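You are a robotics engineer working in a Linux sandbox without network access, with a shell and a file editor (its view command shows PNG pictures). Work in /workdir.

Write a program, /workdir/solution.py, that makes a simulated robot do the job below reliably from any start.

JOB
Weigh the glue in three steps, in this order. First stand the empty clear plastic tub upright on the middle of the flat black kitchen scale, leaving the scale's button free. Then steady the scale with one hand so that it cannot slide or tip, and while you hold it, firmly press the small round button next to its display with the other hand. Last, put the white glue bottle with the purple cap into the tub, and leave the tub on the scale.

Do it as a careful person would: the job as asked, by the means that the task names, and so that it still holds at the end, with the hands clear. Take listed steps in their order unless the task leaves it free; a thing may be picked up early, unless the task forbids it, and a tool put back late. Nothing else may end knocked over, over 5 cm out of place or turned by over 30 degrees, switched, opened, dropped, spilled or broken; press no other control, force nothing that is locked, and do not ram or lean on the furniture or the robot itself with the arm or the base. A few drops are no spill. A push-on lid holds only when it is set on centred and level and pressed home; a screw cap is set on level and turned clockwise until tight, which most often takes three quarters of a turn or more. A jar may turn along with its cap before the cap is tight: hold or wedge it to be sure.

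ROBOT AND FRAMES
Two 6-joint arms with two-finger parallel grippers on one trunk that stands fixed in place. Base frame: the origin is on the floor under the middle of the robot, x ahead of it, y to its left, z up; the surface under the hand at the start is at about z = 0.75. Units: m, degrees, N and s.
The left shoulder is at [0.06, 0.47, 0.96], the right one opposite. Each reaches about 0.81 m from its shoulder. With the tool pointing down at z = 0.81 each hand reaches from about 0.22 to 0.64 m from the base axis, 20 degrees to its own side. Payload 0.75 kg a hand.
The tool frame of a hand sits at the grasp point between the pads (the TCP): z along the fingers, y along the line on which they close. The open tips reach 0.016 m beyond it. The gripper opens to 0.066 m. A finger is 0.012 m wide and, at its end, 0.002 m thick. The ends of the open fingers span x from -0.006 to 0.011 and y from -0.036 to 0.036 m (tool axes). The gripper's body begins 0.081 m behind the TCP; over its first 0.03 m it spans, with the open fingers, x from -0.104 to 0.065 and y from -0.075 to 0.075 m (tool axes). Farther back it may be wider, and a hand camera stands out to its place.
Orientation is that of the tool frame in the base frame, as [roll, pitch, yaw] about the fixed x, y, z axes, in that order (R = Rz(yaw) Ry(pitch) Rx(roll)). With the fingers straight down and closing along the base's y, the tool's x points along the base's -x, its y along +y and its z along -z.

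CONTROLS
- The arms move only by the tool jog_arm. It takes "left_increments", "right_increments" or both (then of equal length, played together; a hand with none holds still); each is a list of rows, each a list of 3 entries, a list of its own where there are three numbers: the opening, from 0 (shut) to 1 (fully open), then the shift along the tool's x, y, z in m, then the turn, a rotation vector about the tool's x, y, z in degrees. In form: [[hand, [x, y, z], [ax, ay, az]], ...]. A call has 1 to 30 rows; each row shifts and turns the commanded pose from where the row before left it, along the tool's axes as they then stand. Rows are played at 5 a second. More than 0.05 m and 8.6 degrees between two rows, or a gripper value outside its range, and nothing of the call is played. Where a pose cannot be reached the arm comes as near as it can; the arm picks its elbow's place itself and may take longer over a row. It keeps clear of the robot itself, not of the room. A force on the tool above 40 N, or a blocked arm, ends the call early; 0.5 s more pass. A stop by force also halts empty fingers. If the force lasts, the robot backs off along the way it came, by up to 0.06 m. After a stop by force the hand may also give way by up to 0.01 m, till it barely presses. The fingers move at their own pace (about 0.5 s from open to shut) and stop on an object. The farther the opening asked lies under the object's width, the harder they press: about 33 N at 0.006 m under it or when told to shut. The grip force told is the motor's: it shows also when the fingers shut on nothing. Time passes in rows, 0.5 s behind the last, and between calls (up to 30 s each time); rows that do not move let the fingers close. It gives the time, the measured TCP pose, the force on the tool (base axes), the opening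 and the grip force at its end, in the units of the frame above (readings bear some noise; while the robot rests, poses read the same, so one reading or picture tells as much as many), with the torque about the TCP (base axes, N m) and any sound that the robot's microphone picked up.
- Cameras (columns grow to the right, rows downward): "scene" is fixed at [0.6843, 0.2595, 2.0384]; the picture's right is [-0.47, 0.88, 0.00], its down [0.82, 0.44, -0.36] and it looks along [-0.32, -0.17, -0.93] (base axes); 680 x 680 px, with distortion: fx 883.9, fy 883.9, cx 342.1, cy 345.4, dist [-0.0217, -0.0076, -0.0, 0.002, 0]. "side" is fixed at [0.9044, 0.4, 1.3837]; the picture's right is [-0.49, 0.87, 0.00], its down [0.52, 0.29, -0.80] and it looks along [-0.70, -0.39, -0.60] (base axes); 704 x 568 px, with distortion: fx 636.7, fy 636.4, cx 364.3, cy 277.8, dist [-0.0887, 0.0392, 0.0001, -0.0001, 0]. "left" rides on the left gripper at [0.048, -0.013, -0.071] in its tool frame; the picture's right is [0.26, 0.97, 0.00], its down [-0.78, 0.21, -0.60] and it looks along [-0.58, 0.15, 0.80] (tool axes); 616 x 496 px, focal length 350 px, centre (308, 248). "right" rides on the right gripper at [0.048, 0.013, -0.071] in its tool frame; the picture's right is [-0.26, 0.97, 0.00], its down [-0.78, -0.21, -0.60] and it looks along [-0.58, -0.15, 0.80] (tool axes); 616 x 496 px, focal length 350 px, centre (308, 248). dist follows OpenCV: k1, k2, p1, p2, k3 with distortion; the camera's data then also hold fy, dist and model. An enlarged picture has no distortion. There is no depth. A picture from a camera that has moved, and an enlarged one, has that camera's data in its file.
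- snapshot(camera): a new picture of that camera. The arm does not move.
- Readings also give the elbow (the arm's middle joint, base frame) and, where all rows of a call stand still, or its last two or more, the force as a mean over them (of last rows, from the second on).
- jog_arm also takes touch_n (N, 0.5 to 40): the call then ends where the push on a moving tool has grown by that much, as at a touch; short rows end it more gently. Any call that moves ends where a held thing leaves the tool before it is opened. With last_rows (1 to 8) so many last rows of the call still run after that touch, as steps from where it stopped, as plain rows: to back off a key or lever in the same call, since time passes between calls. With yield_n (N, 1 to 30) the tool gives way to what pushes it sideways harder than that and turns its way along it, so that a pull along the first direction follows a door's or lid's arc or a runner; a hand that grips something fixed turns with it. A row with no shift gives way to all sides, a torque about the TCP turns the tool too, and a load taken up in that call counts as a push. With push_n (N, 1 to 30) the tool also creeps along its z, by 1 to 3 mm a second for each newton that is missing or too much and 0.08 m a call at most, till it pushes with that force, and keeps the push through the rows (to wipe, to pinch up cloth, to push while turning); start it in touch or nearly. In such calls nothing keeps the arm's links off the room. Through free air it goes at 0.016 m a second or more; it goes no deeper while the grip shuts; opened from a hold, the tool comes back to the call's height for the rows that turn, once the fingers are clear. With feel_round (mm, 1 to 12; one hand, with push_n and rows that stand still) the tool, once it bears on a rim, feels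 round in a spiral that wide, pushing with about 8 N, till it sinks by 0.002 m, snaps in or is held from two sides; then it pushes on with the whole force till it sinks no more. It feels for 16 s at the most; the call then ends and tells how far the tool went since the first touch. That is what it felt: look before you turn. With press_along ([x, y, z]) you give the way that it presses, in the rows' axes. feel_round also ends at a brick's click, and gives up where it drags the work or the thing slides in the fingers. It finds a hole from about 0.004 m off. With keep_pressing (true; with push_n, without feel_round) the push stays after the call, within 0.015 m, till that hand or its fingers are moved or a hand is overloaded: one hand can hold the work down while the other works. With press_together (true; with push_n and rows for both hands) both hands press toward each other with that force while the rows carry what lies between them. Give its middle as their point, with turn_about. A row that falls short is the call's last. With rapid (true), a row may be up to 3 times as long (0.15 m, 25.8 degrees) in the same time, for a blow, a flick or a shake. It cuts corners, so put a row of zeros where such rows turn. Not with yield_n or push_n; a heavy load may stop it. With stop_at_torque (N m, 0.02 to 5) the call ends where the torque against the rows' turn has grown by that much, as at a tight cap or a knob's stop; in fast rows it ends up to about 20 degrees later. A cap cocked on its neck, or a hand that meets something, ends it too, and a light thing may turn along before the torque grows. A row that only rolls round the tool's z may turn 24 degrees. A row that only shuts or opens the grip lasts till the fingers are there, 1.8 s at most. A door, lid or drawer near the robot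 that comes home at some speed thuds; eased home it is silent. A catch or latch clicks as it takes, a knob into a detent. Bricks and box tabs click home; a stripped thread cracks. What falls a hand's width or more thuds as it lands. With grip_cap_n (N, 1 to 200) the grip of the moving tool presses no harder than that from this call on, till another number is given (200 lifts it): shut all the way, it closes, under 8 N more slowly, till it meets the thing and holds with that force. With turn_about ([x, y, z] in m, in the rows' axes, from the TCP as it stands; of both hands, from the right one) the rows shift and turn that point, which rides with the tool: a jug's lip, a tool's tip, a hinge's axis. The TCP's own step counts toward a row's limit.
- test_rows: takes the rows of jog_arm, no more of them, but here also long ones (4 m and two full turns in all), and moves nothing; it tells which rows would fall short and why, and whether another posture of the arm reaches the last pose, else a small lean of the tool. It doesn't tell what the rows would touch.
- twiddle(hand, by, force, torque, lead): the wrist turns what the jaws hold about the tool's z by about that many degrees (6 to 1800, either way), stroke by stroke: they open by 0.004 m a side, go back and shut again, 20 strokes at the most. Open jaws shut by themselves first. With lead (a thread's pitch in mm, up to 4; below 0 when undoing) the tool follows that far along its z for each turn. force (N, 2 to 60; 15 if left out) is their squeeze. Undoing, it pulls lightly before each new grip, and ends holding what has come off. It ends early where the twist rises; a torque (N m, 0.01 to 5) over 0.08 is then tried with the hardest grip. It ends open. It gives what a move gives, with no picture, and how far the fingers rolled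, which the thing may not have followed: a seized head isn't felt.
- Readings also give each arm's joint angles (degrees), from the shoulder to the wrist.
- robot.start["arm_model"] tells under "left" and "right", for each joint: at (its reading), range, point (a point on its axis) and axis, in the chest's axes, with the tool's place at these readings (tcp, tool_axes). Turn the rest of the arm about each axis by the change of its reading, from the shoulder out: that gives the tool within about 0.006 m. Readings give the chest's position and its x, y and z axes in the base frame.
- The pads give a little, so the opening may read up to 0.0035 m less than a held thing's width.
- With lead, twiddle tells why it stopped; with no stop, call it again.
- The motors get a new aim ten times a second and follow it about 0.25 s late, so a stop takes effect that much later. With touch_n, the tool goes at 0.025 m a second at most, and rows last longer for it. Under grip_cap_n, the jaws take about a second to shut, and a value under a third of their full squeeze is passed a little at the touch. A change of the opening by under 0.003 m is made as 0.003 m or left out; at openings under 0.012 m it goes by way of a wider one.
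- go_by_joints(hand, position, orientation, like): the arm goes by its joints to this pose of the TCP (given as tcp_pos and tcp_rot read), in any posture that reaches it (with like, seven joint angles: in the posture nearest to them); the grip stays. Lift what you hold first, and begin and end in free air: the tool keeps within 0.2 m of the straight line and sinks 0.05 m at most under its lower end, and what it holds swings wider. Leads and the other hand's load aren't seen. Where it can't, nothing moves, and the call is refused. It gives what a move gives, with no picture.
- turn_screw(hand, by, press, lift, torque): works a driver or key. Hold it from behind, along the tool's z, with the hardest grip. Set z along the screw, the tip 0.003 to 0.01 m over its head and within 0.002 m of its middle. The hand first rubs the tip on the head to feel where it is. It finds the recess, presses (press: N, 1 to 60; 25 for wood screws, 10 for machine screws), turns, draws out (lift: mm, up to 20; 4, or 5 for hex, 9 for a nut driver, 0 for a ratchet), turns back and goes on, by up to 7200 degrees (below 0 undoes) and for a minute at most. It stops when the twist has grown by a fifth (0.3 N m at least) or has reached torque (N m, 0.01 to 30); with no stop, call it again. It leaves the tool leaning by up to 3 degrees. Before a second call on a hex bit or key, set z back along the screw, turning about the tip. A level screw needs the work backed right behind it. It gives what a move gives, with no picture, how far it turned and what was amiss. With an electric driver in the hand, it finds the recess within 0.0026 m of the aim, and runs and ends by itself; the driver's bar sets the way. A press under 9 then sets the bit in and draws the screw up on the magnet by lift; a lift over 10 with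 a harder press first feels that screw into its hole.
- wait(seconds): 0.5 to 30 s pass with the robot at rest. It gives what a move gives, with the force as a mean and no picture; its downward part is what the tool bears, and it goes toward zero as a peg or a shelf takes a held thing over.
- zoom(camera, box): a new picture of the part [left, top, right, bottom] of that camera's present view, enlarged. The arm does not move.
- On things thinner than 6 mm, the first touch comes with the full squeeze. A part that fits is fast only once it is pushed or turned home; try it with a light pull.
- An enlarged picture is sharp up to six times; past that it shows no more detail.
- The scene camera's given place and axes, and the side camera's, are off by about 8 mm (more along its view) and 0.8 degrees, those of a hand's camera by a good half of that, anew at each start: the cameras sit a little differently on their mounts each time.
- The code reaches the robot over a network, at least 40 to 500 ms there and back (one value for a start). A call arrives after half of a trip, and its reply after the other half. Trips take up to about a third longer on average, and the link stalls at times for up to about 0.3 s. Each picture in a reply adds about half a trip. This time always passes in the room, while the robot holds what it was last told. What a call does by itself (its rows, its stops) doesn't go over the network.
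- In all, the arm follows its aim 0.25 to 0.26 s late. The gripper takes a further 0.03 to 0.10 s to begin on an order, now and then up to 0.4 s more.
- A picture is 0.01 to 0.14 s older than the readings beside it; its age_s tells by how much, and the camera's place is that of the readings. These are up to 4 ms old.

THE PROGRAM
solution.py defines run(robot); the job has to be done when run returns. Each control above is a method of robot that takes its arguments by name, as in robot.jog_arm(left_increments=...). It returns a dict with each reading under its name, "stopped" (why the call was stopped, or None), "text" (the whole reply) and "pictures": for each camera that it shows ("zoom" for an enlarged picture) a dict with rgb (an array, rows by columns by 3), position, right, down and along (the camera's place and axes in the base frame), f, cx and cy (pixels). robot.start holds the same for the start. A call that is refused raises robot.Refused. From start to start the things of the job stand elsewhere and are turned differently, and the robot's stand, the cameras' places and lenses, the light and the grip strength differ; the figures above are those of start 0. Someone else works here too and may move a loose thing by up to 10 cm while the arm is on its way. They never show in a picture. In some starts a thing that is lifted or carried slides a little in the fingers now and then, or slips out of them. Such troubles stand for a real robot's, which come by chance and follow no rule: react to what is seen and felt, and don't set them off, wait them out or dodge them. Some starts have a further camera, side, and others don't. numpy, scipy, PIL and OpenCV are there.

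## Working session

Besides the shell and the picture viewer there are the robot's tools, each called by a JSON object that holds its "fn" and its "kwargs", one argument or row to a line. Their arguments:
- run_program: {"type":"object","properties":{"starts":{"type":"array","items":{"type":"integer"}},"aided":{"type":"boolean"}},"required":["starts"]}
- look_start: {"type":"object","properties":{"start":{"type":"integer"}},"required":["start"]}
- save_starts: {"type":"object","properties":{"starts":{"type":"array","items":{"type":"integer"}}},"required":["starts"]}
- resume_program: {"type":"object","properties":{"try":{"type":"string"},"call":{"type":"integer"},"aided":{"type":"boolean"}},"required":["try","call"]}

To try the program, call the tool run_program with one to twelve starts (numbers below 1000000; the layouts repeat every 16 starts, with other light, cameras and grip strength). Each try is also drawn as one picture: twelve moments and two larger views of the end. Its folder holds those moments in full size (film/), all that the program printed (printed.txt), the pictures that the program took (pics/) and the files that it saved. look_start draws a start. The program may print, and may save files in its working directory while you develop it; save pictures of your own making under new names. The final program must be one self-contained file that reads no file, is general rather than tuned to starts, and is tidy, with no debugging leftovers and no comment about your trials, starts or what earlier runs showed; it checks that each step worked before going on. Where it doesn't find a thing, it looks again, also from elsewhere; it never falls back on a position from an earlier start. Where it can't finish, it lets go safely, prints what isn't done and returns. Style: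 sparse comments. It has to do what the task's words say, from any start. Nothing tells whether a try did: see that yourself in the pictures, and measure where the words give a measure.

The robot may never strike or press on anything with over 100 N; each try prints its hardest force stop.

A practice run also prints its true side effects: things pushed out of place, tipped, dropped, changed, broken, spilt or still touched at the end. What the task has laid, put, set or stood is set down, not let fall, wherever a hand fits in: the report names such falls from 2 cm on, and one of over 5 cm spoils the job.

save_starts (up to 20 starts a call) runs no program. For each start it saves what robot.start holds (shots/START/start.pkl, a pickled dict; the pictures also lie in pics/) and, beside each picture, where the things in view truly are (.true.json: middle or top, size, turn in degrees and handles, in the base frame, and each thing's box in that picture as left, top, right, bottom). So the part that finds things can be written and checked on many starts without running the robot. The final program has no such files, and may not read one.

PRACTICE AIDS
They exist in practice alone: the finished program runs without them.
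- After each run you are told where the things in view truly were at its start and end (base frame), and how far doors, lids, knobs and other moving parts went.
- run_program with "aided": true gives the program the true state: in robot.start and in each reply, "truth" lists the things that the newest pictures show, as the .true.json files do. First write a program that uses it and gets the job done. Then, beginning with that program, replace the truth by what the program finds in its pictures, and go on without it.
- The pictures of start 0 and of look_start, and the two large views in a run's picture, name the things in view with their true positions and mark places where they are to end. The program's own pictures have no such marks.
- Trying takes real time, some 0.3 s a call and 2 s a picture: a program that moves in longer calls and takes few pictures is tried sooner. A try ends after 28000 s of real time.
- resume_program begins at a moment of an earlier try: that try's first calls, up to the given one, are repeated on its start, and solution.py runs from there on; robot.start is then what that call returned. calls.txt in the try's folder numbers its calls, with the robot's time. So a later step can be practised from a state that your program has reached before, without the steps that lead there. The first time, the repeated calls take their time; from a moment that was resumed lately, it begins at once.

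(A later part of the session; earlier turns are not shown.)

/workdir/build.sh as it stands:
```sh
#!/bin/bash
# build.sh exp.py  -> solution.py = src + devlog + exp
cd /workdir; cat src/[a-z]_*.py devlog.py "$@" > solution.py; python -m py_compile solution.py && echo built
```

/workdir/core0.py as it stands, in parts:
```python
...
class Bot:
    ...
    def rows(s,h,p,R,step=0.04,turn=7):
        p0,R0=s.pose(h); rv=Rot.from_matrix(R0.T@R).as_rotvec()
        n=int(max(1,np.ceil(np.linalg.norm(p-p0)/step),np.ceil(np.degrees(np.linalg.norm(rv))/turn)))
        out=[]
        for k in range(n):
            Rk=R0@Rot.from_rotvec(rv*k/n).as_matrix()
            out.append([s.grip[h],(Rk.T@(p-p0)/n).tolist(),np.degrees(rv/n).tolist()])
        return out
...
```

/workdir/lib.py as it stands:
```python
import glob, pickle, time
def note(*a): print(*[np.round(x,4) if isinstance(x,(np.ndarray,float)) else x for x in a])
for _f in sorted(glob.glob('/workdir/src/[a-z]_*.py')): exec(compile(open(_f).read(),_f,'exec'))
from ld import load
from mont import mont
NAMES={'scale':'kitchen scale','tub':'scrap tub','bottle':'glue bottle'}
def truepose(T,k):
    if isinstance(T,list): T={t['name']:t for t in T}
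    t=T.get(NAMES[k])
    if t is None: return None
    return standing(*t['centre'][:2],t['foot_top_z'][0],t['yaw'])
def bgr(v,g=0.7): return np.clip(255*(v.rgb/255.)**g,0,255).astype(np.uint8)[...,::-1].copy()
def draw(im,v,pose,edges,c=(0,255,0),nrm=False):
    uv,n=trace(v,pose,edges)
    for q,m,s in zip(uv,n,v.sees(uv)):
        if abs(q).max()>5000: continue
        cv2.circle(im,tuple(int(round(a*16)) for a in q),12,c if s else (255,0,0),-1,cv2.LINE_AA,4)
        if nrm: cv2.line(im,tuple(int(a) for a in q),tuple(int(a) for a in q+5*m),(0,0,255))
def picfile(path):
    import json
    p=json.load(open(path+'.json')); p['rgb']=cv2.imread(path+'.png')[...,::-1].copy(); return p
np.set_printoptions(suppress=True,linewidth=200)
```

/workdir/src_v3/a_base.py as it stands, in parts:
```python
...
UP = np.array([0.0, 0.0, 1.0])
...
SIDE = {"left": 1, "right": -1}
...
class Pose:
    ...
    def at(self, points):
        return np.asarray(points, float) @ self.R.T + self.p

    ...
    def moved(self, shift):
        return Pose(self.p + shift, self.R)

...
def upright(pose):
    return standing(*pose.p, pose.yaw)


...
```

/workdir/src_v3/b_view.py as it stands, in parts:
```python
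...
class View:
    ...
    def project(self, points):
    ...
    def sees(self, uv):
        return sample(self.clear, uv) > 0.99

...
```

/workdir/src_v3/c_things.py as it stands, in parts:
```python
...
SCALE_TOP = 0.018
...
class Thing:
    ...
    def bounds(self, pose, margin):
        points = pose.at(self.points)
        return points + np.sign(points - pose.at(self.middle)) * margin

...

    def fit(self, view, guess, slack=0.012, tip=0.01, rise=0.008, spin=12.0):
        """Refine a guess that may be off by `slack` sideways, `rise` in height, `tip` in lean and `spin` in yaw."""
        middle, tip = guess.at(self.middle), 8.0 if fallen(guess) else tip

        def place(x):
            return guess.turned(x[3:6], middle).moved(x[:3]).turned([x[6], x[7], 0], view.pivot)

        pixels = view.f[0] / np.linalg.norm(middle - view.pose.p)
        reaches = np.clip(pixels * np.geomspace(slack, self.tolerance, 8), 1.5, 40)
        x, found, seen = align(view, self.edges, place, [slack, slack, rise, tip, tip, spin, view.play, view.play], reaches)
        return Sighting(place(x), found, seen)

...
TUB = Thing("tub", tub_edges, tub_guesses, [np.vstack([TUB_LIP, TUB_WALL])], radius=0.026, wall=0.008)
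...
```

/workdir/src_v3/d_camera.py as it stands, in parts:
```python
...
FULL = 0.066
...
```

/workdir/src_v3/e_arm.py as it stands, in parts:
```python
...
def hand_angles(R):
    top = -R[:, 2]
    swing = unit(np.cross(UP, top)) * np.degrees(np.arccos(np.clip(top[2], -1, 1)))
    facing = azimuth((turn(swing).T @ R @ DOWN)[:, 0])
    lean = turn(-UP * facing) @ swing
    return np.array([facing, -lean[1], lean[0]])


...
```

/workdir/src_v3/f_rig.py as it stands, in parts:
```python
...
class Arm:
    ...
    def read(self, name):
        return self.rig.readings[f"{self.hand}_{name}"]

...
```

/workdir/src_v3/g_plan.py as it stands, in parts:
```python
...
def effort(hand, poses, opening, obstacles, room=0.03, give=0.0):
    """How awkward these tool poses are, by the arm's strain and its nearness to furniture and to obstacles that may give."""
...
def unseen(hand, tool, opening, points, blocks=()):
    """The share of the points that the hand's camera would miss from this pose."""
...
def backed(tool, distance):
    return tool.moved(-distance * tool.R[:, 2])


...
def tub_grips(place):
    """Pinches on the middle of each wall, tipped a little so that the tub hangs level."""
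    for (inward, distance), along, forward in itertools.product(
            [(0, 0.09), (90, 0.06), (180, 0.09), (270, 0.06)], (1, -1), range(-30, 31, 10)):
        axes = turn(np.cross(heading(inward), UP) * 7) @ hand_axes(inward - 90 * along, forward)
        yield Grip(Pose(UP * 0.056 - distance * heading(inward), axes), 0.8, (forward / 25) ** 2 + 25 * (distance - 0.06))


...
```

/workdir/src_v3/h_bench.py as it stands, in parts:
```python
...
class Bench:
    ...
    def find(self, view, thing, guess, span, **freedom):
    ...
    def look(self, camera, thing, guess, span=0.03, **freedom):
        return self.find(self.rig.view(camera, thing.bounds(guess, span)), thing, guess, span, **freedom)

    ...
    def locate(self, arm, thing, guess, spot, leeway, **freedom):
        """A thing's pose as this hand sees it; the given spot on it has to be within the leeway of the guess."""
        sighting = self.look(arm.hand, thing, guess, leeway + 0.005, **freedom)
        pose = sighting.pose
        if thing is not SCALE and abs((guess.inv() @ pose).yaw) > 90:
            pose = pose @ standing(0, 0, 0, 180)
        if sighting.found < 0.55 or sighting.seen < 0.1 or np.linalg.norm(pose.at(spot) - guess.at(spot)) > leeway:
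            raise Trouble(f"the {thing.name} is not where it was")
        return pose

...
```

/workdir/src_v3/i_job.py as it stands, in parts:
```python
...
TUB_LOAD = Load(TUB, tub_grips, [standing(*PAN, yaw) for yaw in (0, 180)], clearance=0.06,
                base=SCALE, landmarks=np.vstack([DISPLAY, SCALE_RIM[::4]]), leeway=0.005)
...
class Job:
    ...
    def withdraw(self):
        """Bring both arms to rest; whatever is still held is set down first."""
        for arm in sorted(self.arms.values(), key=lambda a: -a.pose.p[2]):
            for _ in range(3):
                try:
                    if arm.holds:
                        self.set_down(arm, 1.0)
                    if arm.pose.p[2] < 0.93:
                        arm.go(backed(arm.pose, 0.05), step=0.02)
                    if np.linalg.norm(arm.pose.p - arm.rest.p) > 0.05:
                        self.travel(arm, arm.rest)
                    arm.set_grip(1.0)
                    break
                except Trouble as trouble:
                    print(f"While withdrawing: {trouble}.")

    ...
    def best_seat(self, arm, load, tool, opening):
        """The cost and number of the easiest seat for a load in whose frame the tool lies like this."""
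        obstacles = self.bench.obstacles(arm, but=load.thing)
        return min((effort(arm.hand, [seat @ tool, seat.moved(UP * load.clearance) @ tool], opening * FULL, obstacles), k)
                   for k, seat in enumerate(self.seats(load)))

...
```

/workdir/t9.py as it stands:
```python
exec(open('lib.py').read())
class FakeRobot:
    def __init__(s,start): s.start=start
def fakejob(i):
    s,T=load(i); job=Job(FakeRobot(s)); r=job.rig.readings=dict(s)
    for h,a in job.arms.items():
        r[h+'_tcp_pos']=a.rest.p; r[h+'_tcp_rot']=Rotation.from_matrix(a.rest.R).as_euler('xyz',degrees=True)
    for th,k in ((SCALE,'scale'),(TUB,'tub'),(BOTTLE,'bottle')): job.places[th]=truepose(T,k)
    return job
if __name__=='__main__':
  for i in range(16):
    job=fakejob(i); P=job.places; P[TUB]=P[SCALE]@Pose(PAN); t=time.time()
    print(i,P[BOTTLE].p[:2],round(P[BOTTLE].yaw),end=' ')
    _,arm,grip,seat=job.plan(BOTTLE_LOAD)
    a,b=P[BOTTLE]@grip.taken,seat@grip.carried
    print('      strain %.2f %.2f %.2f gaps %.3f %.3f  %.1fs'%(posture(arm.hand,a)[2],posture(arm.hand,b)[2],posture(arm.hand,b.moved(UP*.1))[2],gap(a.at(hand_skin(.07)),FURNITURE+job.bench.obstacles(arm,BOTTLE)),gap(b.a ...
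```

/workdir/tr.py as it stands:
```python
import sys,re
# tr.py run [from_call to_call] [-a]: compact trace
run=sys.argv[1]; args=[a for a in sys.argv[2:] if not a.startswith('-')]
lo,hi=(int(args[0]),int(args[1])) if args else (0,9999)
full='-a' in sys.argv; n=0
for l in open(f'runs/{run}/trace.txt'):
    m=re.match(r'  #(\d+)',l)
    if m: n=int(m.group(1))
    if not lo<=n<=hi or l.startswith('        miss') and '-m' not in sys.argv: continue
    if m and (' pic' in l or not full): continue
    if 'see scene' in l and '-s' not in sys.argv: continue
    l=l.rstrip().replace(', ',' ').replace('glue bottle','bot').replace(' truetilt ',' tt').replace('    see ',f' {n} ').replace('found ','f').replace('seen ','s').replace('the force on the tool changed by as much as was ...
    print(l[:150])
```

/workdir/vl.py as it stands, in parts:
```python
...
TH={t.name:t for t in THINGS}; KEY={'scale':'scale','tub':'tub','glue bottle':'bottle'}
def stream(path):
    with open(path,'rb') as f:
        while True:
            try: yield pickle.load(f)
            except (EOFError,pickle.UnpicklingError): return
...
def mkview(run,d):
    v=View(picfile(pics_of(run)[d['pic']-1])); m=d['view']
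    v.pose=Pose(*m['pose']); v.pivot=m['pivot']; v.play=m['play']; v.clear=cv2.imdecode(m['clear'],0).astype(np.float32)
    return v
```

```bash
cd /workdir; cat > t20.py <<'E'
exec(open('t9.py').read().split("if __name__")[0])
note=lambda *a:None
for i in list(range(16))+[35]:
    job=fakejob(i); P=job.places; place=P[TUB]; rows=[]
    lifted = upright(place).moved(UP * (SCALE_TOP + .06))
    for arm in job.arms.values():
        obstacles = job.bench.obstacles(arm, but=TUB)
        for grip in tub_grips(place):
            tool=place@grip.taken
            c=effort(arm.hand,[tool, backed(tool, 0.035), backed(tool, 0.1), lifted @ grip.carried],grip.opening*FULL,obstacles)+grip.cost
            if c<20:
                c+=job.best_seat(arm,TUB_LOAD,grip.carried,grip.opening)[0]
                rows.append((c,unseen(arm.hand,tool,grip.opening*FULL,place.at(TUB.points[::4])),arm.hand[0],grip.taken.p[:2].round(2).tolist(),hand_angles(tool.R).round().tolist()))
    a=min(rows,key=lambda r:r[0]); b=min(rows,key=lambda r:r[0]+4*r[1]**3)
    print(i,'%.1f %.2f'%a[:2],*a[2:],'|','%.1f %.2f'%b[:2],*b[2:])
E
python t20.py
```

```text
0 0.9 0.62 l [-0.09, 0.0] [-90.0, 0.0, -7.0] | 1.0 0.57 l [-0.09, 0.0] [-91.0, -10.0, -7.0]
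1 1.6 0.62 l [-0.09, 0.0] [47.0, 0.0, -7.0] | 1.8 0.57 l [-0.09, 0.0] [46.0, -10.0, -7.0]
2 0.4 0.75 l [-0.0, -0.06] [32.0, 10.0, 7.0] | 0.9 0.57 l [0.09, -0.0] [-58.0, -10.0, -7.0]
3 0.7 0.90 l [0.0, 0.06] [49.0, -10.0, -7.0] | 1.5 0.62 l [0.09, -0.0] [-39.0, 10.0, -7.0]
4 1.5 0.75 l [-0.0, -0.06] [-69.0, 10.0, 7.0] | 1.7 0.62 l [-0.09, 0.0] [22.0, 0.0, -7.0]
5 0.6 0.75 l [0.0, 0.06] [-17.0, 10.0, 7.0] | 0.9 0.62 l [-0.09, 0.0] [-105.0, 10.0, -7.0]
6 0.9 0.62 l [0.09, -0.0] [20.0, 0.0, -7.0] | 0.9 0.62 l [0.09, -0.0] [20.0, 0.0, -7.0]
7 0.0 0.75 l [-0.0, -0.06] [-2.0, 0.0, 7.0] | 0.0 0.75 l [-0.0, -0.06] [-2.0, 0.0, 7.0]
8 3.4 0.85 l [0.0, 0.06] [-28.0, -20.0, -7.0] | 3.6 0.75 l [-0.0, -0.06] [-28.0, 20.0, 7.0]
9 0.5 0.75 l [-0.0, -0.06] [-4.0, 10.0, 7.0] | 1.1 0.62 l [0.09, -0.0] [-92.0, 10.0, -7.0]
10 1.9 0.68 l [0.09, -0.0] [-107.0, 20.0, -7.0] | 1.9 0.62 l [0.09, -0.0] [-107.0, 10.0, -7.0]
11 0.0 0.75 l [0.0, 0.06] [58.0, 0.0, 7.0] | 0.9 0.57 l [-0.09, 0.0] [-33.0, -10.0, -7.0]
12 0.1 0.75 l [-0.0, -0.06] [-79.0, 0.0, 7.0] | 0.1 0.75 l [-0.0, -0.06] [-79.0, 0.0, 7.0]
13 0.1 0.75 l [-0.0, -0.06] [-64.0, -0.0, 7.0] | 0.9 0.57 l [-0.09, 0.0] [25.0, -10.0, -7.0]
14 0.2 0.82 l [0.0, 0.06] [-79.0, -10.0, 7.0] | 0.9 0.57 l [0.09, -0.0] [9.0, -10.0, -7.0]
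15 0.2 0.75 l [0.0, 0.06] [3.0, 10.0, 7.0] | 0.2 0.75 l [0.0, 0.06] [3.0, 10.0, 7.0]
35 0.7 0.90 l [0.0, 0.06] [49.0, -10.0, -7.0] | 1.5 0.62 l [0.09, -0.0] [-39.0, 10.0, -7.0]
```

```bash
cd /workdir; python - <<'E'
import re
p='src/h_bench.py'; s=open(p).read()
old='''        """A thing's pose as this hand sees it; the given spot on it has to be within the leeway of the guess."""
        sighting = self.look(arm.hand, thing, guess, leeway + 0.005, **freedom)
        pose = sighting.pose
'''
new='''        """A thing's pose as this hand sees it; the given spot on it has to be within the leeway of the guess."""
        view = self.rig.view(arm.hand, thing.bounds(guess, leeway + 0.005))
        if thing.share_in(view, guess) < 0.14:
            return guess
        sighting = self.find(view, thing, guess, leeway + 0.005, **freedom)
        pose = sighting.pose
'''
assert old in s; open(p,'w').write(s.replace(old,new))
p='src/c_things.py'; s=open(p).read()
old='''    def fit(self, view, guess, slack'''
new='''    def share_in(self, view, pose):
        return view.sees(view.project(pose.at(self.edges(view, pose)[:, :3]))).mean()

    def fit(self, view, guess, slack'''
assert old in s; open(p,'w').write(s.replace(old,new))
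E
cat vl.py; cat t13.py | head -30
```

```text
# loader of recorded views
exec(open('t8.py').read().split("if __name__")[0])
import os
TH={t.name:t for t in THINGS}; KEY={'scale':'scale','tub':'tub','glue bottle':'bottle'}
def stream(path):
    with open(path,'rb') as f:
        while True:
            try: yield pickle.load(f)
            except (EOFError,pickle.UnpicklingError): return
def pics_of(run):
    return [f[:-4] for f in sorted(glob.glob(run+'/pics/*.png')) if not os.path.basename(f).startswith('000')]
def mkview(run,d):
    v=View(picfile(pics_of(run)[d['pic']-1])); m=d['view']
    v.pose=Pose(*m['pose']); v.pivot=m['pivot']; v.play=m['play']; v.clear=cv2.imdecode(m['clear'],0).astype(np.float32)
    return v
exec(open('vl.py').read())
import sys
def report(*a): pass
B=Bench(None); rows=[]
runs=sorted(sum([glob.glob('runs/'+a+'*') for a in sys.argv[2:]],[]))
for run in runs:
    for d in stream(run+'/views.pkl'):
        T=[t for t in d['truth'] if t['name']==NAMES[KEY[d['thing']]]]
        if not T or d['n']>135: continue
        th=TH[d['thing']]; g=Pose(*d['guess'])
        if np.linalg.norm((g.at(th.middle)-T[0]['centre'])[:2])>0.04 or d['view']['play']>3: continue
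        fr={k:v for k,v in d['freedom'].items() if k in('slack','tip','rise','spin')}
        v=mkview(run,d); s=th.match(v,g,**fr)
        e=s.pose.at(th.middle)-T[0]['centre']
        rows.append((run[5:],d['n'],d['thing'],d['camera'] in SIDE,s.found,s.seen,np.linalg.norm(e[:2])*1000,abs(wrap(s.pose.yaw-T[0]['yaw'],180)),*s.pose.p))
pickle.dump(rows,open(f'/tmp/{sys.argv[1]}.pkl','wb'))
for n in TH:
    for hand in (False,True):
        a=np.array([r[4:8] for r in rows if r[2]==n and r[3]==hand])
        print(n,'hand' if hand else 'fixed',len(a),'found',np.percentile(a[:,0],[0,3,10,50]).round(2),'err',np.percentile(a[:,2],[50,90,100]).round(1),'yaw',np.percentile(a[:,3],[50,90,100]).round(1))
```

```bash
cd /workdir; cat > t21.py <<'E'
exec(open('vl.py').read())
import sys
rows=[]
for run in sorted(sum([glob.glob('runs/'+a+'*') for a in sys.argv[1:]],[])):
    for d in stream(run+'/views.pkl'):
        if d['camera'] not in SIDE or d['view']['play']!=0.8: continue
        th=TH[d['thing']]; g=Pose(*d['guess']); v=mkview(run,d)
        s=th.share_in(v,g)
        T=[t for t in d['truth'] if t['name']==NAMES[KEY[d['thing']]]]
        e=(Pose(*d['got'][:2]).at(th.middle)-g.at(th.middle))*1000
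        rows.append((s,run[5:],d['n'],d['thing'],round(d['got'][2],2),round(d['got'][3],2),e.round().tolist()))
for r in sorted(rows)[:25]: print('%.2f'%r[0],*r[1:])
E
python t21.py 016 017 024
```

```text
0.10 024_start35 66 tub 0.0 0.0 [0.0, 0.0, 0.0]
0.10 024_start35 34 tub 0.0 0.0 [0.0, 0.0, 0.0]
0.11 024_start35 50 tub 1.0 0.12 [-8.0, -9.0, -0.0]
0.14 017_start8 35 tub 0.88 0.14 [-0.0, -1.0, -0.0]
0.16 017_start26 34 tub 0.85 0.16 [-1.0, 0.0, -1.0]
0.18 016_start3 34 tub 0.97 0.16 [-0.0, 0.0, 1.0]
0.18 017_start26 32 tub 0.98 0.18 [-1.0, -1.0, -1.0]
0.19 024_start32 34 tub 0.9 0.19 [0.0, -1.0, 0.0]
0.19 016_start1 36 tub 0.93 0.19 [-0.0, -0.0, 2.0]
0.20 016_start0 34 tub 0.97 0.2 [-0.0, 1.0, 2.0]
0.21 016_start6 34 tub 0.98 0.21 [-0.0, -1.0, 0.0]
0.22 016_start1 34 tub 0.98 0.23 [1.0, 1.0, -0.0]
0.22 024_start32 32 tub 0.99 0.22 [-0.0, -0.0, 0.0]
0.22 024_start33 34 tub 0.43 0.11 [14.0, -5.0, -1.0]
0.23 016_start0 32 tub 0.92 0.23 [-0.0, 1.0, 2.0]
0.23 016_start1 30 tub 0.99 0.22 [-0.0, -1.0, -0.0]
0.24 016_start6 32 tub 0.94 0.24 [0.0, 0.0, -0.0]
0.24 017_start12 50 tub 0.96 0.24 [-0.0, 1.0, 2.0]
0.24 016_start0 30 tub 0.97 0.25 [-2.0, -3.0, -2.0]
0.24 024_start32 30 tub 0.98 0.25 [-1.0, -3.0, -1.0]
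0.25 024_start33 30 tub 0.98 0.24 [-0.0, 2.0, 1.0]
0.26 016_start6 30 tub 0.95 0.26 [-3.0, -0.0, -0.0]
0.27 024_start35 32 tub 0.98 0.28 [-0.0, 0.0, -0.0]
0.27 024_start35 62 tub 0.98 0.28 [-3.0, -0.0, -1.0]
0.27 017_start26 91 glue bottle 0.9 0.29 [-0.0, 1.0, 0.0]
```

```bash
cd /workdir; sed -i 's/if thing.share_in(view, guess) < 0.14:/if thing.share_in(view, guess) < 0.15:/' src/h_bench.py
python - <<'E'
p='/workdir/src/i_job.py'; s=open(p).read()
old='''            except Trouble as trouble:
                print(f"Looking again, as {trouble}.")'''
new='''            except (Trouble, ValueError, cv2.error) as trouble:
                print(f"Looking again, as {trouble}.")'''
assert old in s; open(p,'w').write(s.replace(old,new))
E
cat > final.sh <<'E'
#!/bin/bash
# final.sh -> solution.py without development lines
cd /workdir
cat src/[a-z]_*.py | grep -v '# DEV$' | python -c "
import sys,re
s=sys.stdin.read()
s=re.sub(r'\n{4,}','\n\n\n',s).rstrip()+'\n'
open('solution.py','w').write(s)"
python -m py_compile solution.py && ! grep -nE '\bnote\(|report\(|Spy|DEV|open\(|truth' solution.py && echo final built: $(wc -l < solution.py) lines
E
chmod +x final.sh; ./final.sh
cat > unused.py <<'E'
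import ast,collections,builtins
src=open('/workdir/solution.py').read(); t=ast.parse(src)
uses=collections.Counter()
defs=set()
for n in ast.walk(t):
    if isinstance(n,ast.Name) and isinstance(n.ctx,ast.Load): uses[n.id]+=1
    if isinstance(n,ast.Attribute) and isinstance(n.ctx,ast.Load): uses[n.attr]+=1
    if isinstance(n,(ast.FunctionDef,ast.ClassDef)): defs.add(n.name)
    if isinstance(n,ast.Name) and isinstance(n.ctx,ast.Store): defs.add(n.id)
    if isinstance(n,ast.Attribute) and isinstance(n.ctx,ast.Store): defs.add(n.attr)
    if isinstance(n,ast.arg): defs.add(n.arg)
    if isinstance(n,(ast.Import,ast.ImportFrom)): defs|={a.asname or a.name for a in n.names}
    if isinstance(n,ast.ExceptHandler) and n.name: defs.add(n.name)
print('unused',sorted(d for d in defs if not uses[d]))
print('undefined',sorted({n.id for n in ast.walk(t) if isinstance(n,ast.Name)}-defs-set(dir(builtins))))
for f in ast.walk(t):
    if isinstance(f,ast.FunctionDef):
        st={n.id for n in ast.walk(f) if isinstance(n,ast.Name) and isinstance(n.ctx,ast.Store)}|{a.arg for a in f.args.args}
        ld={n.id for n in ast.walk(f) if isinstance(n,ast.Name) and isinstance(n.ctx,ast.Load)}
        if st-ld-{'_','self'}: print(f.name,st-ld-{'_','self'})
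print('long lines',[i+1 for i,l in enumerate(src.split('\n')) if len(l)>130])
E
python unused.py
```

```text
final built: 1386 lines
unused ['_', '__init__', '__matmul__', 'run']
undefined []
tub_grips {'place'}
long lines []
```

```bash
cd /workdir; ./build.sh
```

```text
built
```

{"fn": "run_program", "kwargs": {
  "starts": [35,36,37,38,39,40,41,42],
  "aided": true
}}

```text
start 35: the program ran to its end; ended at 205 s after 121 calls; force stops 0; side effects: none; picture: runs/025_start35/film.png
truly, at the start (base frame, m): scrap tub middle [0.432, 0.276, 0.785], turned 50.0 degrees; kitchen scale pan top [0.416, -0.01, 0.768], turned -114.0 degrees; kitchen scale middle [0.4, -0.003, 0.759], turned -114.0 degrees; kitchen scale tare button middle [0.299, -0.019, 0.769], slid to -0.0 (shut 0.0, open 0.002); glue bottle middle [0.443, -0.348, 0.837], turned -144.0 degrees; foam offcut middle [0.679, 0.251, 0.819], turned 96.0 degrees; foam offcut middle [0.678, 0.133, 0.789], turned 2.0 degrees; foam offcut middle [0.704, 0.228, 0.81], turned 144.0 degrees; foam offcut middle [0.722, 0.128, 0.823], turned 94.0 degrees; foam offcut middle [0.692, 0.317, 0.786], turned 65.0 degrees
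truly, at the end (base frame, m): scrap tub middle [0.421, -0.013, 0.803], turned 66.0 degrees; kitchen scale pan top [0.417, -0.011, 0.768], turned -114.0 degrees; kitchen scale middle [0.4, -0.003, 0.759], turned -114.0 degrees; kitchen scale tare button middle [0.299, -0.019, 0.769], slid to -0.0 (shut 0.0, open 0.002); glue bottle middle [0.419, -0.006, 0.859], turned 153.0 degrees; pencil middle [0.5, -0.84, 0.754], turned 96.0 degrees
truly, parts that move: kitchen scale tare button slides from 0 (shut) to 2 (open) mm: -0 at the start, -0 to 2 on the way, -0 at the end; wooden box lid turns from 0 (shut) to 100 (open) degrees: -0 at the start, -0 to -0 on the way, -0 at the end
Done.

start 36: the program ran to its end; ended at 252 s after 151 calls; force stops 0; side effects: none; picture: runs/025_start36/film.png
truly, at the start (base frame, m): scrap tub middle [0.415, 0.27, 0.785], turned -68.0 degrees; kitchen scale pan top [0.495, 0.052, 0.768], turned -89.0 degrees; kitchen scale middle [0.477, 0.052, 0.759], turned -89.0 degrees; kitchen scale tare button middle [0.392, -0.004, 0.769], slid to -0.0 (shut 0.0, open 0.002); glue bottle middle [0.531, -0.203, 0.837], turned -136.0 degrees; foam offcut middle [0.679, 0.201, 0.819], turned 96.0 degrees; foam offcut middle [0.704, 0.178, 0.81], turned 144.0 degrees; foam offcut middle [0.692, 0.267, 0.786], turned 65.0 degrees; foam offcut middle [0.678, 0.083, 0.789], turned 2.0 degrees; foam offcut middle [0.722, 0.078, 0.823], turned 94.0 degrees; foam bar middle [0.731, 0.278, 0.795], turned 29.0 degrees
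truly, at the end (base frame, m): scrap tub middle [0.495, 0.049, 0.803], turned -91.0 degrees; kitchen scale pan top [0.495, 0.052, 0.768], turned -89.0 degrees; kitchen scale middle [0.477, 0.052, 0.759], turned -89.0 degrees; kitchen scale tare button middle [0.392, -0.004, 0.769], slid to -0.0 (shut 0.0, open 0.002); glue bottle middle [0.496, 0.063, 0.859], turned -165.0 degrees; pot of red poster paint middle [0.35, 0.66, 0.771], turned 90.0 degrees; pot of green poster paint middle [0.35, 0.75, 0.771], turned 90.0 degrees
truly, parts that move: kitchen scale tare button slides from 0 (shut) to 2 (open) mm: -0 at the start, -0 to 2 on the way, -0 at the end; wooden box lid turns from 0 (shut) to 100 (open) degrees: -0 at the start, -0 to -0 on the way, -0 at the end
Looking again, as the tub is not where it was.
Looking again, as the right arm was stopped in row 6 (right hand): the held thing left the tool; the commanded pose is now the measured one.
Done.

start 37: the program ran to its end; ended at 176 s after 116 calls; force stops 0; side effects: none; picture: runs/025_start37/film.png
truly, at the start (base frame, m): scrap tub middle [0.313, 0.2, 0.785], turned 164.0 degrees; kitchen scale pan top [0.418, 0.0, 0.768], turned -90.0 degrees; kitchen scale middle [0.4, 0.0, 0.759], turned -90.0 degrees; kitchen scale tare button middle [0.314, -0.055, 0.769], slid to -0.0 (shut 0.0, open 0.002); glue bottle middle [0.331, -0.2, 0.837], turned -85.0 degrees; foam offcut middle [0.629, 0.251, 0.819], turned 96.0 degrees; foam offcut middle [0.628, 0.133, 0.789], turned 3.0 degrees; foam offcut middle [0.672, 0.129, 0.823], turned 94.0 degrees; foam offcut middle [0.654, 0.229, 0.81], turned 144.0 degrees
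truly, at the end (base frame, m): scrap tub middle [0.421, -0.005, 0.803], turned 90.0 degrees; kitchen scale pan top [0.418, 0.0, 0.768], turned -90.0 degrees; kitchen scale middle [0.4, 0.0, 0.759], turned -90.0 degrees; kitchen scale tare button middle [0.314, -0.055, 0.769], slid to -0.0 (shut 0.0, open 0.002); glue bottle middle [0.426, 0.01, 0.859], turned -180.0 degrees; pencil middle [0.45, -0.84, 0.754], turned 96.0 degrees; wooden box lid middle [0.65, -0.526, 0.819], turned to -0.0 degrees (shut 0.0, open 100.0)
truly, parts that move: kitchen scale tare button slides from 0 (shut) to 2 (open) mm: -0 at the start, -0 to 2 on the way, -0 at the end; wooden box lid turns from 0 (shut) to 100 (open) degrees: -0 at the start, -0 to -0 on the way, -0 at the end
Done.

start 38: the program ran to its end; ended at 398 s after 279 calls; force stops 0; side effects: none; picture: runs/025_start38/film.png
truly, at the start (base frame, m): scrap tub middle [0.378, 0.343, 0.785], turned 110.0 degrees; kitchen scale pan top [0.412, 0.016, 0.768], turned -89.0 degrees; kitchen scale middle [0.394, 0.016, 0.759], turned -89.0 degrees; kitchen scale tare button middle [0.309, -0.041, 0.769], slid to -0.0 (shut 0.0, open 0.002); glue bottle middle [0.468, -0.146, 0.837], turned 28.0 degrees; foam offcut middle [0.629, 0.301, 0.819], turned 96.0 degrees; foam flower middle [0.759, -0.096, 0.791], turned 90.0 degrees; foam flower middle [0.756, -0.017, 0.791], turned 90.0 degrees; foam tulip middle [0.771, -0.045, 0.807], turned 90.0 degrees; foam flower middle [0.761, -0.174, 0.791], turned 90.0 degrees; foam offcut middle [0.628, 0.183, 0.789], turned 2.0 degrees; foam offcut middle [0.654, 0.278, 0.81], turned 144.0 degrees; foam offcut middle [0.672, 0.178, 0.823],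 turned 94.0 degrees; foam offcut middle [0.642, 0.367, 0.786], turned 65.0 degrees
truly, at the end (base frame, m): scrap tub middle [0.419, 0.014, 0.803], turned 92.0 degrees; kitchen scale pan top [0.413, 0.016, 0.768], turned -88.0 degrees; kitchen scale middle [0.396, 0.015, 0.759], turned -88.0 degrees; kitchen scale tare button middle [0.311, -0.042, 0.769], slid to -0.0 (shut 0.0, open 0.002); glue bottle middle [0.42, 0.017, 0.859], turned -14.0 degrees; pot of red poster paint middle [0.3, 0.76, 0.771], turned 90.0 degrees; pencil middle [0.45, -0.79, 0.754], turned 96.0 degrees; pen pot middle [0.32, -0.91, 0.799], turned 90.0 degrees
truly, parts that move: kitchen scale tare button slides from 0 (shut) to 2 (open) mm: -0 at the start, -0 to 2 on the way, -0 at the end; wooden box lid turns from 0 (shut) to 100 (open) degrees: -0 at the start, -0 to -0 on the way, -0 at the end
Looking again, as the button did not click.
Looking again, as the button did not click.
Looking again, as the button did not click.
Looking again, as the button did not click.
Done.

start 39: the program ran to its end; ended at 167 s after 122 calls; force stops 0; side effects: none; picture: runs/025_start39/film.png
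truly, at the start (base frame, m): scrap tub middle [0.384, 0.287, 0.785], turned -2.0 degrees; kitchen scale pan top [0.408, 0.068, 0.768], turned -103.0 degrees; kitchen scale middle [0.39, 0.072, 0.759], turned -103.0 degrees; kitchen scale tare button middle [0.294, 0.038, 0.769], slid to -0.0 (shut 0.0, open 0.002); glue bottle middle [0.351, -0.273, 0.837], turned 123.0 degrees
truly, at the end (base frame, m): scrap tub middle [0.409, 0.062, 0.803], turned -104.0 degrees; kitchen scale pan top [0.408, 0.068, 0.768], turned -103.0 degrees; kitchen scale middle [0.39, 0.072, 0.759], turned -103.0 degrees; kitchen scale tare button middle [0.294, 0.037, 0.769], slid to -0.0 (shut 0.0, open 0.002); glue bottle middle [0.412, 0.067, 0.859], turned -163.0 degrees; pencil middle [0.5, -0.79, 0.754], turned 96.0 degrees; pen pot middle [0.37, -0.91, 0.799], turned 90.0 degrees
truly, parts that move: kitchen scale tare button slides from 0 (shut) to 2 (open) mm: -0 at the start, -0 to 2 on the way, -0 at the end; wooden box lid turns from 0 (shut) to 100 (open) degrees: -0 at the start, -0 to -0 on the way, -0 at the end
Done.

start 40: the program ran to its end; ended at 166 s after 116 calls; force stops 0; side effects: none; picture: runs/025_start40/film.png
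truly, at the start (base frame, m): scrap tub middle [0.418, 0.25, 0.785], turned -27.0 degrees; kitchen scale pan top [0.448, -0.06, 0.768], turned -112.0 degrees; kitchen scale middle [0.431, -0.053, 0.759], turned -112.0 degrees; kitchen scale tare button middle [0.331, -0.071, 0.769], slid to -0.0 (shut 0.0, open 0.002); glue bottle middle [0.42, -0.311, 0.837], turned 93.0 degrees; foam offcut middle [0.678, 0.133, 0.789], turned 3.0 degrees; foam offcut middle [0.679, 0.251, 0.819], turned 96.0 degrees; foam offcut middle [0.722, 0.129, 0.823], turned 94.0 degrees; foam offcut middle [0.704, 0.229, 0.81], turned 144.0 degrees; foam offcut middle [0.731, 0.122, 0.806], turned 67.0 degrees
truly, at the end (base frame, m): scrap tub middle [0.45, -0.062, 0.803], turned 67.0 degrees; kitchen scale pan top [0.448, -0.06, 0.768], turned -112.0 degrees; kitchen scale middle [0.431, -0.053, 0.759], turned -112.0 degrees; kitchen scale tare button middle [0.331, -0.071, 0.769], slid to -0.0 (shut 0.0, open 0.002); glue bottle middle [0.449, -0.058, 0.859], turned -8.0 degrees; pot of red poster paint middle [0.35, 0.71, 0.771], turned 90.0 degrees; pot of green poster paint middle [0.35, 0.8, 0.771], turned 90.0 degrees; flat paint brush middle [0.425, 0.79, 0.755], turned 92.0 degrees; unpainted foam flower head middle [0.519, 0.711, 0.759], turned 104.0 degrees; pencil middle [0.5, -0.84, 0.754], turned 96.0 degrees
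truly, parts that move: kitchen scale tare button slides from 0 (shut) to 2 (open) mm: -0 at the start, -0 to 2 on the way, -0 at the end; wooden box lid turns from 0 (shut) to 100 (open) degrees: -0 at the start, -0 to -0 on the way, -0 at the end
Done.

start 41: the program ran to its end; ended at 190 s after 132 calls; force stops 0; side effects: none; picture: runs/025_start41/film.png
truly, at the start (base frame, m): scrap tub middle [0.324, 0.277, 0.785], turned -3.0 degrees; kitchen scale pan top [0.363, -0.043, 0.768], turned -111.0 degrees; kitchen scale middle [0.346, -0.037, 0.759], turned -111.0 degrees; kitchen scale tare button middle [0.246, -0.058, 0.769], slid to -0.0 (shut 0.0, open 0.002); glue bottle middle [0.42, -0.223, 0.837], turned 169.0 degrees; foam offcut middle [0.629, 0.251, 0.819], turned 96.0 degrees; foam offcut middle [0.654, 0.228, 0.81], turned 144.0 degrees; foam offcut middle [0.642, 0.317, 0.786], turned 65.0 degrees; foam offcut middle [0.628, 0.133, 0.789], turned 2.0 degrees; foam offcut middle [0.672, 0.128, 0.823], turned 94.0 degrees; foam bar middle [0.681, 0.328, 0.795], turned 29.0 degrees; foam scrap middle [0.69, 0.307, 0.793], turned 102.0 degrees; foam offcut middle [0.728, 0.257, 0.828], turned 121.0 degrees; foam offcut middle [0.681, 0.122, 0.806], turned 67.0 degrees; foam offcut middle [0.73, 0.238, 0.806], turned 101.0 degrees; foam sheet offcut middle [0.624, 0.481, 0.766], turned 102.0 degrees
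truly, at the end (base frame, m): scrap tub middle [0.366, -0.052, 0.803], turned -111.0 degrees; kitchen scale pan top [0.363, -0.044, 0.768], turned -111.0 degrees; kitchen scale middle [0.346, -0.037, 0.759], turned -111.0 degrees; kitchen scale tare button middle [0.246, -0.058, 0.769], slid to -0.0 (shut 0.0, open 0.002); glue bottle middle [0.368, -0.057, 0.859], turned -9.0 degrees; pot of red poster paint middle [0.3, 0.71, 0.771], turned 90.0 degrees; unpainted foam flower head middle [0.47, 0.711, 0.759], turned 104.0 degrees; flat paint brush middle [0.375, 0.79, 0.755], turned 92.0 degrees; unpainted foam flower head middle [0.469, 0.81, 0.759], turned 74.0 degrees; pencil middle [0.45, -0.84, 0.754], turned 96.0 degrees; wooden box lid middle [0.65, -0.526, 0.819], turned to -0.0 degrees (shut 0.0, open 100.0); foam stem middle [0.547, 0.79, 0.755], turned 90.0 degrees
truly, parts that move: kitchen scale tare button slides from 0 (shut) to 2 (open) mm: -0 at the start, -0 to 2 on the way, -0 at the end; wooden box lid turns from 0 (shut) to 100 (open) degrees: -0 at the start, -0 to -0 on the way, -0 at the end
Looking again, as the tub is not where it was.
Done.

start 42: the program ran to its end; ended at 209 s after 143 calls; force stops 0; side effects: none; picture: runs/025_start42/film.png
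truly, at the start (base frame, m): scrap tub middle [0.366, 0.33, 0.785], turned -18.0 degrees; kitchen scale pan top [0.445, -0.036, 0.768], turned -95.0 degrees; kitchen scale middle [0.427, -0.034, 0.759], turned -95.0 degrees; kitchen scale tare button middle [0.336, -0.081, 0.769], slid to -0.0 (shut 0.0, open 0.002); glue bottle middle [0.255, -0.251, 0.837], turned -80.0 degrees; foam offcut middle [0.629, 0.251, 0.819], turned 96.0 degrees; foam offcut middle [0.654, 0.228, 0.81], turned 144.0 degrees; foam offcut middle [0.628, 0.133, 0.789], turned 2.0 degrees; foam offcut middle [0.642, 0.317, 0.786], turned 65.0 degrees; foam offcut middle [0.672, 0.128, 0.823], turned 94.0 degrees; foam flower middle [0.759, -0.146, 0.791], turned 90.0 degrees; foam flower middle [0.756, -0.067, 0.791], turned 90.0 degrees; foam tulip middle [0.771, -0.095, 0.807], turned 90.0 degrees; foam offcut middle [0.681, 0.122, 0.806], turned 67.0 degrees; foam bar middle [0.681, 0.328, 0.795], turned 29.0 degrees
truly, at the end (base frame, m): scrap tub middle [0.446, -0.036, 0.803], turned 83.0 degrees; kitchen scale middle [0.427, -0.034, 0.759], turned -95.0 degrees; kitchen scale tare button middle [0.337, -0.081, 0.769], slid to -0.0 (shut 0.0, open 0.002); glue bottle middle [0.446, -0.031, 0.859], turned 167.0 degrees; pencil middle [0.45, -0.84, 0.754], turned 96.0 degrees; wooden box lid middle [0.65, -0.526, 0.819], turned to -0.0 degrees (shut 0.0, open 100.0)
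truly, parts that move: kitchen scale tare button slides from 0 (shut) to 2 (open) mm: -0 at the start, -0 to 2 on the way, -0 at the end; wooden box lid turns from 0 (shut) to 100 (open) degrees: -0 at the start, -0 to -0 on the way, -0 at the end
Looking again, as the tub is not where it was.
Done.
```

```bash
cd /workdir; python tr.py 025_start38 55 230 -a | grep -vE 'tub on scale|bottle in tub' | cut -c1-140 | grep -E 'push_n|bear|heard|TROUBLE|press plan|holder| scale ' | head -70
```

```text
press plan 3.9621
 61 left scale [.4 .02 .76] yaw -88 lean .3 f0.93 s0.65 err [6 4 1] yaw 1 tt0
 64 left scale [.399 .02 .759] yaw -88 lean .8 f0.92 s0.53 err [5 4 0] yaw 1 tt0
  #68  l12 push_n=12 t 93.4 [.3125 .0861 .7847] F[2.4 -.1 19.6] o0.0
bear left [-.0005 .0013 .0]
 73 right scale [.399 .014 .757] yaw -88 lean .1 f0.93 s0.54 err [5 -2 -2] yaw 1 tt0
 75 right scale [.399 .014 .757] yaw -88 lean .2 f0.94 s0.52 err [5 -2 -2] yaw 1 tt0
      | heard: click
  #78  r12 push_n=14 t 107.6 [.3185 -.049 .7791] F[-2.0 -2.4 19.4] o0.0
bear right [.0021 .002 .0039]
TROUBLE the button did not click
press plan 5.1689
 94 left scale [.4 .019 .76] yaw -88 lean .3 f0.93 s0.68 err [6 3 1] yaw 1 tt0
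 96 left scale [.4 .019 .76] yaw -88 lean .3 f0.90 s0.66 err [6 3 1] yaw 1 tt0
  #99  l12 push_n=12 t 140.3 [.3182 .0841 .7849] F[-4.5 6.3 18.6] o0.0
bear left [.0011 -.0009 .0009]
 103 right scale [.399 .014 .758] yaw -88 lean .4 f0.92 s0.52 err [5 -2 -1] yaw 1 tt0
 105 right scale [.4 .014 .758] yaw -88 lean 1.0 f0.93 s0.46 err [6 -2 -1] yaw 1 tt0
      | heard: click
  #109  r12 push_n=14 t 153.9 [.3221 -.0511 .7823] F[-1.2 -4.0 20.0] o0.0
bear right [.0005 -.0011 .0044]
TROUBLE the button did not click
press plan 6.3963
 126 left scale [.4 .02 .76] yaw -88 lean .5 f0.93 s0.54 err [5 4 1] yaw 1 tt0
 129 left scale [.4 .019 .76] yaw -88 lean .4 f1.00 s0.47 err [5 3 1] yaw 1 tt0
  #135  l12 push_n=12 t 190.7 [.3121 .0809 .7861] F[1.1 -1.2 19.3] o0.0
bear left [-.0011 -.0004 .0006]
 139 right scale [.4 .013 .757] yaw -88 lean .3 f0.91 s0.66 err [5 -3 -2] yaw -0 tt0
 141 right scale [.401 .014 .757] yaw -88 lean .4 f0.89 s0.64 err [6 -2 -2] yaw -0 tt0
      | heard: click
  #146  r12 push_n=14 t 205.1 [.3182 -.0504 .7796] F[-2.5 -5.5 22.3] o0.0
bear right [-.0004 -.0017 .0035]
TROUBLE the button did not click
press plan 7.6662
 162 left scale [.4 .019 .76] yaw -88 lean .2 f0.93 s0.64 err [5 3 1] yaw 0 tt0
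 164 left scale [.4 .019 .759] yaw -88 lean .7 f0.92 s0.53 err [5 3 0] yaw 0 tt0
  #168  l12 push_n=12 t 238.3 [.3126 .0847 .7844] F[1.4 -.4 21.0] o0.0
bear left [-.0006 .0011 -.0002]
 173 right scale [.4 .013 .757] yaw -88 lean .1 f0.93 s0.62 err [5 -2 -2] yaw 0 tt0
 175 right scale [.4 .014 .757] yaw -88 lean .3 f0.94 s0.53 err [5 -1 -2] yaw 0 tt0
      | heard: click
  #178  r12 push_n=14 t 252.6 [.319 -.0493 .779] F[.3 .9 20.6] o0.0
bear right [.0017 .0022 .0041]
TROUBLE the button did not click
press plan 6.8147
 194 left scale [.401 .019 .76] yaw -88 lean .3 f0.92 s0.68 err [6 4 1] yaw 0 tt0
 196 left scale [.401 .018 .76] yaw -88 lean .3 f0.89 s0.66 err [6 3 1] yaw 0 tt0
  #199  l12 push_n=12 t 284.6 [.3198 .0826 .785] F[-2.7 6.2 20.0] o0.0
bear left [.002 -.0013 .0012]
 203 right scale [.401 .014 .758] yaw -88 lean .4 f0.92 s0.52 err [6 -1 -1] yaw 0 tt0
 208 right scale [.4 .013 .759] yaw -87 lean .9 f0.92 s0.46 err [5 -2 0] yaw 1 tt0
  #214  r12 push_n=14 t 302.4 [.3232 -.0494 .7822] F[-.1 -2.8 19.3] o0.0
      | heard: click
bear right [.0007 .0017 .0043]
holder [-1.8 2.6 17.6]
```

```bash
cd /workdir; python tr.py 025_start36 95 151 -a | cut -c1-140 | head -60
```

```text
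  #95  r16 t 152.2 [.3038 -.5992 1.0755] F[-8.4 5.4 -8.4] o0.0
  #96  r2 grip_cap_n=200 t 154.5 [.3031 -.6015 1.076] F[3.3 -2.8 3.4] o0.066
  #97  l3 t 155.8 [.4066 .1684 .8823] F[13.2 -7.6 -5.4] o0.0
  #98  l13 t 159.4 [.3005 .6021 1.0746] F[-9.2 -5.5 -8.8] o0.0
  #99  l2 grip_cap_n=200 t 160.9 [.3005 .6042 1.0755] F[-6.3 -4.0 -5.6] o0.0658
tub on scale [.0026 .0161 .018] 178.4323
bottle in tub [-.253 -.0412 -.018] .0107
plan 12.6122 right [.0 .0 .078] [56.3 47.0 -.0] [15.3 47.0 -.0]
  #104  l17 t 168.5 [.4774 .2454 1.0669] F[-17.5 5.5 -7.4] o0.0658
  #105  r17 t 172.8 [.4908 -.2739 .8896] F[-12.2 -4.2 3.8] o0.066
 106 right bot [.532 -.203 .836] yaw 43 lean .2 f0.79 s0.85 err [1 0 -1] yaw -1 tt0
  #107  r3 t 174.7 [.5171 -.2372 .8509] F[-12.0 -5.3 4.7] o0.066
  #108  r1 t 175.6 [.5179 -.2359 .8511] F[2.1 -.5 -8.7] o0.066
  #109  r1 t 176.5 [.5208 -.2351 .8625] F[14.7 4.8 -7.7] o0.066
 110 right bot [.531 -.205 .836] yaw 43 lean .6 f0.81 s0.74 err [0 -2 -1] yaw -1 tt0
  #111  r4 t 178.6 [.5333 -.2105 .8286] F[-12.7 -4.5 5.4] o0.066
 112 right bot [.53 -.206 .834] yaw 42 lean .8 f0.69 s0.48 err [-1 -3 -3] yaw -2 tt0
  #113  r2 grip_cap_n=200 t 180.6 [.5343 -.2103 .8285] F[-2.2 -2.5 4.0] o0.0435
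  #114  r6 t 183.0 [.5349 -.212 .9327] F[.1 2.6 -.7] o0.0283 STOP in row 6 (right hand): the held thing left the tool; the commanded pose is
TROUBLE the right arm was stopped in row 6 (right hand): the held thing left the tool; the commanded pose is now the measured one
  #115  l16 t 187.1 [.3008 .6032 1.0756] F[-10.3 -6.2 -9.0] o0.0658
  #116  r10 push_n=3 t 189.8 [.5348 -.2121 .9175] F[3.1 .4 6.3] o0.0283
  #117  r10 push_n=3 t 192.5 [.5349 -.2121 .9175] F[1.1 1.5 5.8] o0.0283
  #118  r2 grip_cap_n=200 t 194.6 [.5348 -.2119 .9178] F[-.9 1.9 .2] o0.066
  #119  r3 t 195.9 [.5135 -.248 .96] F[15.4 4.9 -2.9] o0.066
  #120  r13 t 199.4 [.3008 -.5979 1.0758] F[-9.1 5.2 -8.3] o0.066
tub on scale [.0026 .0161 .018] 178.4223
bottle in tub [-.2555 -.0384 -.018] .0018
plan 9.3162 right [.0 .0 .078] [64.9 47.0 -.0] [14.3 47.0 -.0]
  #125  l17 t 207.4 [.474 .283 1.0977] F[-17.7 2.4 -9.7] o0.0658
  #126  r13 t 210.9 [.4998 -.2853 .8924] F[-13.0 -2.1 2.8] o0.066
 127 right bot [.529 -.203 .836] yaw 71 lean 1.9 f0.79 s0.86 err [1 2 -1] yaw 4 tt0
  #128  r4 t 213.2 [.5202 -.2359 .8566] F[-13.6 -3.0 4.2] o0.066
 129 right bot [.528 -.204 .836] yaw 74 lean 1.6 f0.78 s0.78 err [0 1 -1] yaw 7 tt0
  #130  r4 t 215.2 [.5289 -.2053 .8283] F[-12.5 -4.5 5.7] o0.066
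 131 right bot [.526 -.209 .834] yaw 68 lean 1.5 f0.68 s0.40 err [-2 -4 -3] yaw 1 tt0
  #132  r3 t 217.3 [.5303 -.2107 .8241] F[15.4 3.6 -8.7] o0.066
  #133  r1 t 218.2 [.5311 -.2124 .8282] F[15.2 3.7 -9.5] o0.066
  #134  r2 grip_cap_n=200 t 219.5 [.5311 -.2125 .8282] F[10.5 3.6 -1.5] o0.0408
  #135  r6 t 221.4 [.5272 -.2083 .9491] F[.4 .5 -12.2] o0.0408
  #136  r10 t 224.1 [.371 -.0791 .9497] F[-6.0 -11.3 -.9] o0.0408
  #137  r9 t 226.8 [.4902 .0475 .947] F[-14.7 -26.6 -4.2] o0.0408
 138 left tub [.494 .044 .804] yaw 89 lean .6 f0.91 s0.83 err [-1 -5 1] yaw 0 tt0
 138 left bot [.491 .036 .949] yaw 13 lean 5.6 f0.80 s0.69 err [-1 -13 -5] yaw -1 tt2
tub on scale [.0016 .0167 .0167] 178.199
over seat [-.0047 -.0158 .0945] 5.597
  #139  r4 t 228.8 [.4934 .0549 .876] F[.9 3.7 3.4] o0.041
 140 left tub [.494 .043 .804] yaw 89 lean .8 f0.86 s0.67 err [-1 -6 1] yaw -0 tt0
 140 left bot [.495 .044 .867] yaw 14 lean 1.1 f0.78 s0.66 err [0 -13 -8] yaw -1 tt4
tub on scale [.0009 .0167 .0158] 178.0617
over seat [-.0003 .0 .013] 1.1338
  #141  r10 push_n=3 t 232.1 [.4941 .0545 .8604] F[-6.2 -8.9 5.9] o0.0408
  #142  r10 push_n=3 t 234.8 [.4944 .0545 .8604] F[-5.8 -8.5 5.5] o0.0408
  #143  r2 grip_cap_n=200 t 236.5 [.4938 .0545 .86] F[-4.0 -8.3 -1.5] o0.0658
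  #144  r3 t 237.8 [.4485 .0423 .8958] F[11.2 19.7 -5.3] o0.0658
set down height -.0048
  #145  l16 t 242.0 [.3017 .6014 1.0729] F[-9.3 -6.1 -9.2] o0.0658
  #146  r3 t 243.3 [.4101 .0321 .9274] F[9.8 18.5 -3.9] o0.0658
  #147  r17 t 247.7 [.3003 -.5984 1.0766] F[-8.6 5.3 -8.0] o0.0658
tub on scale [.0025 .0162 .018] 178.4372
```

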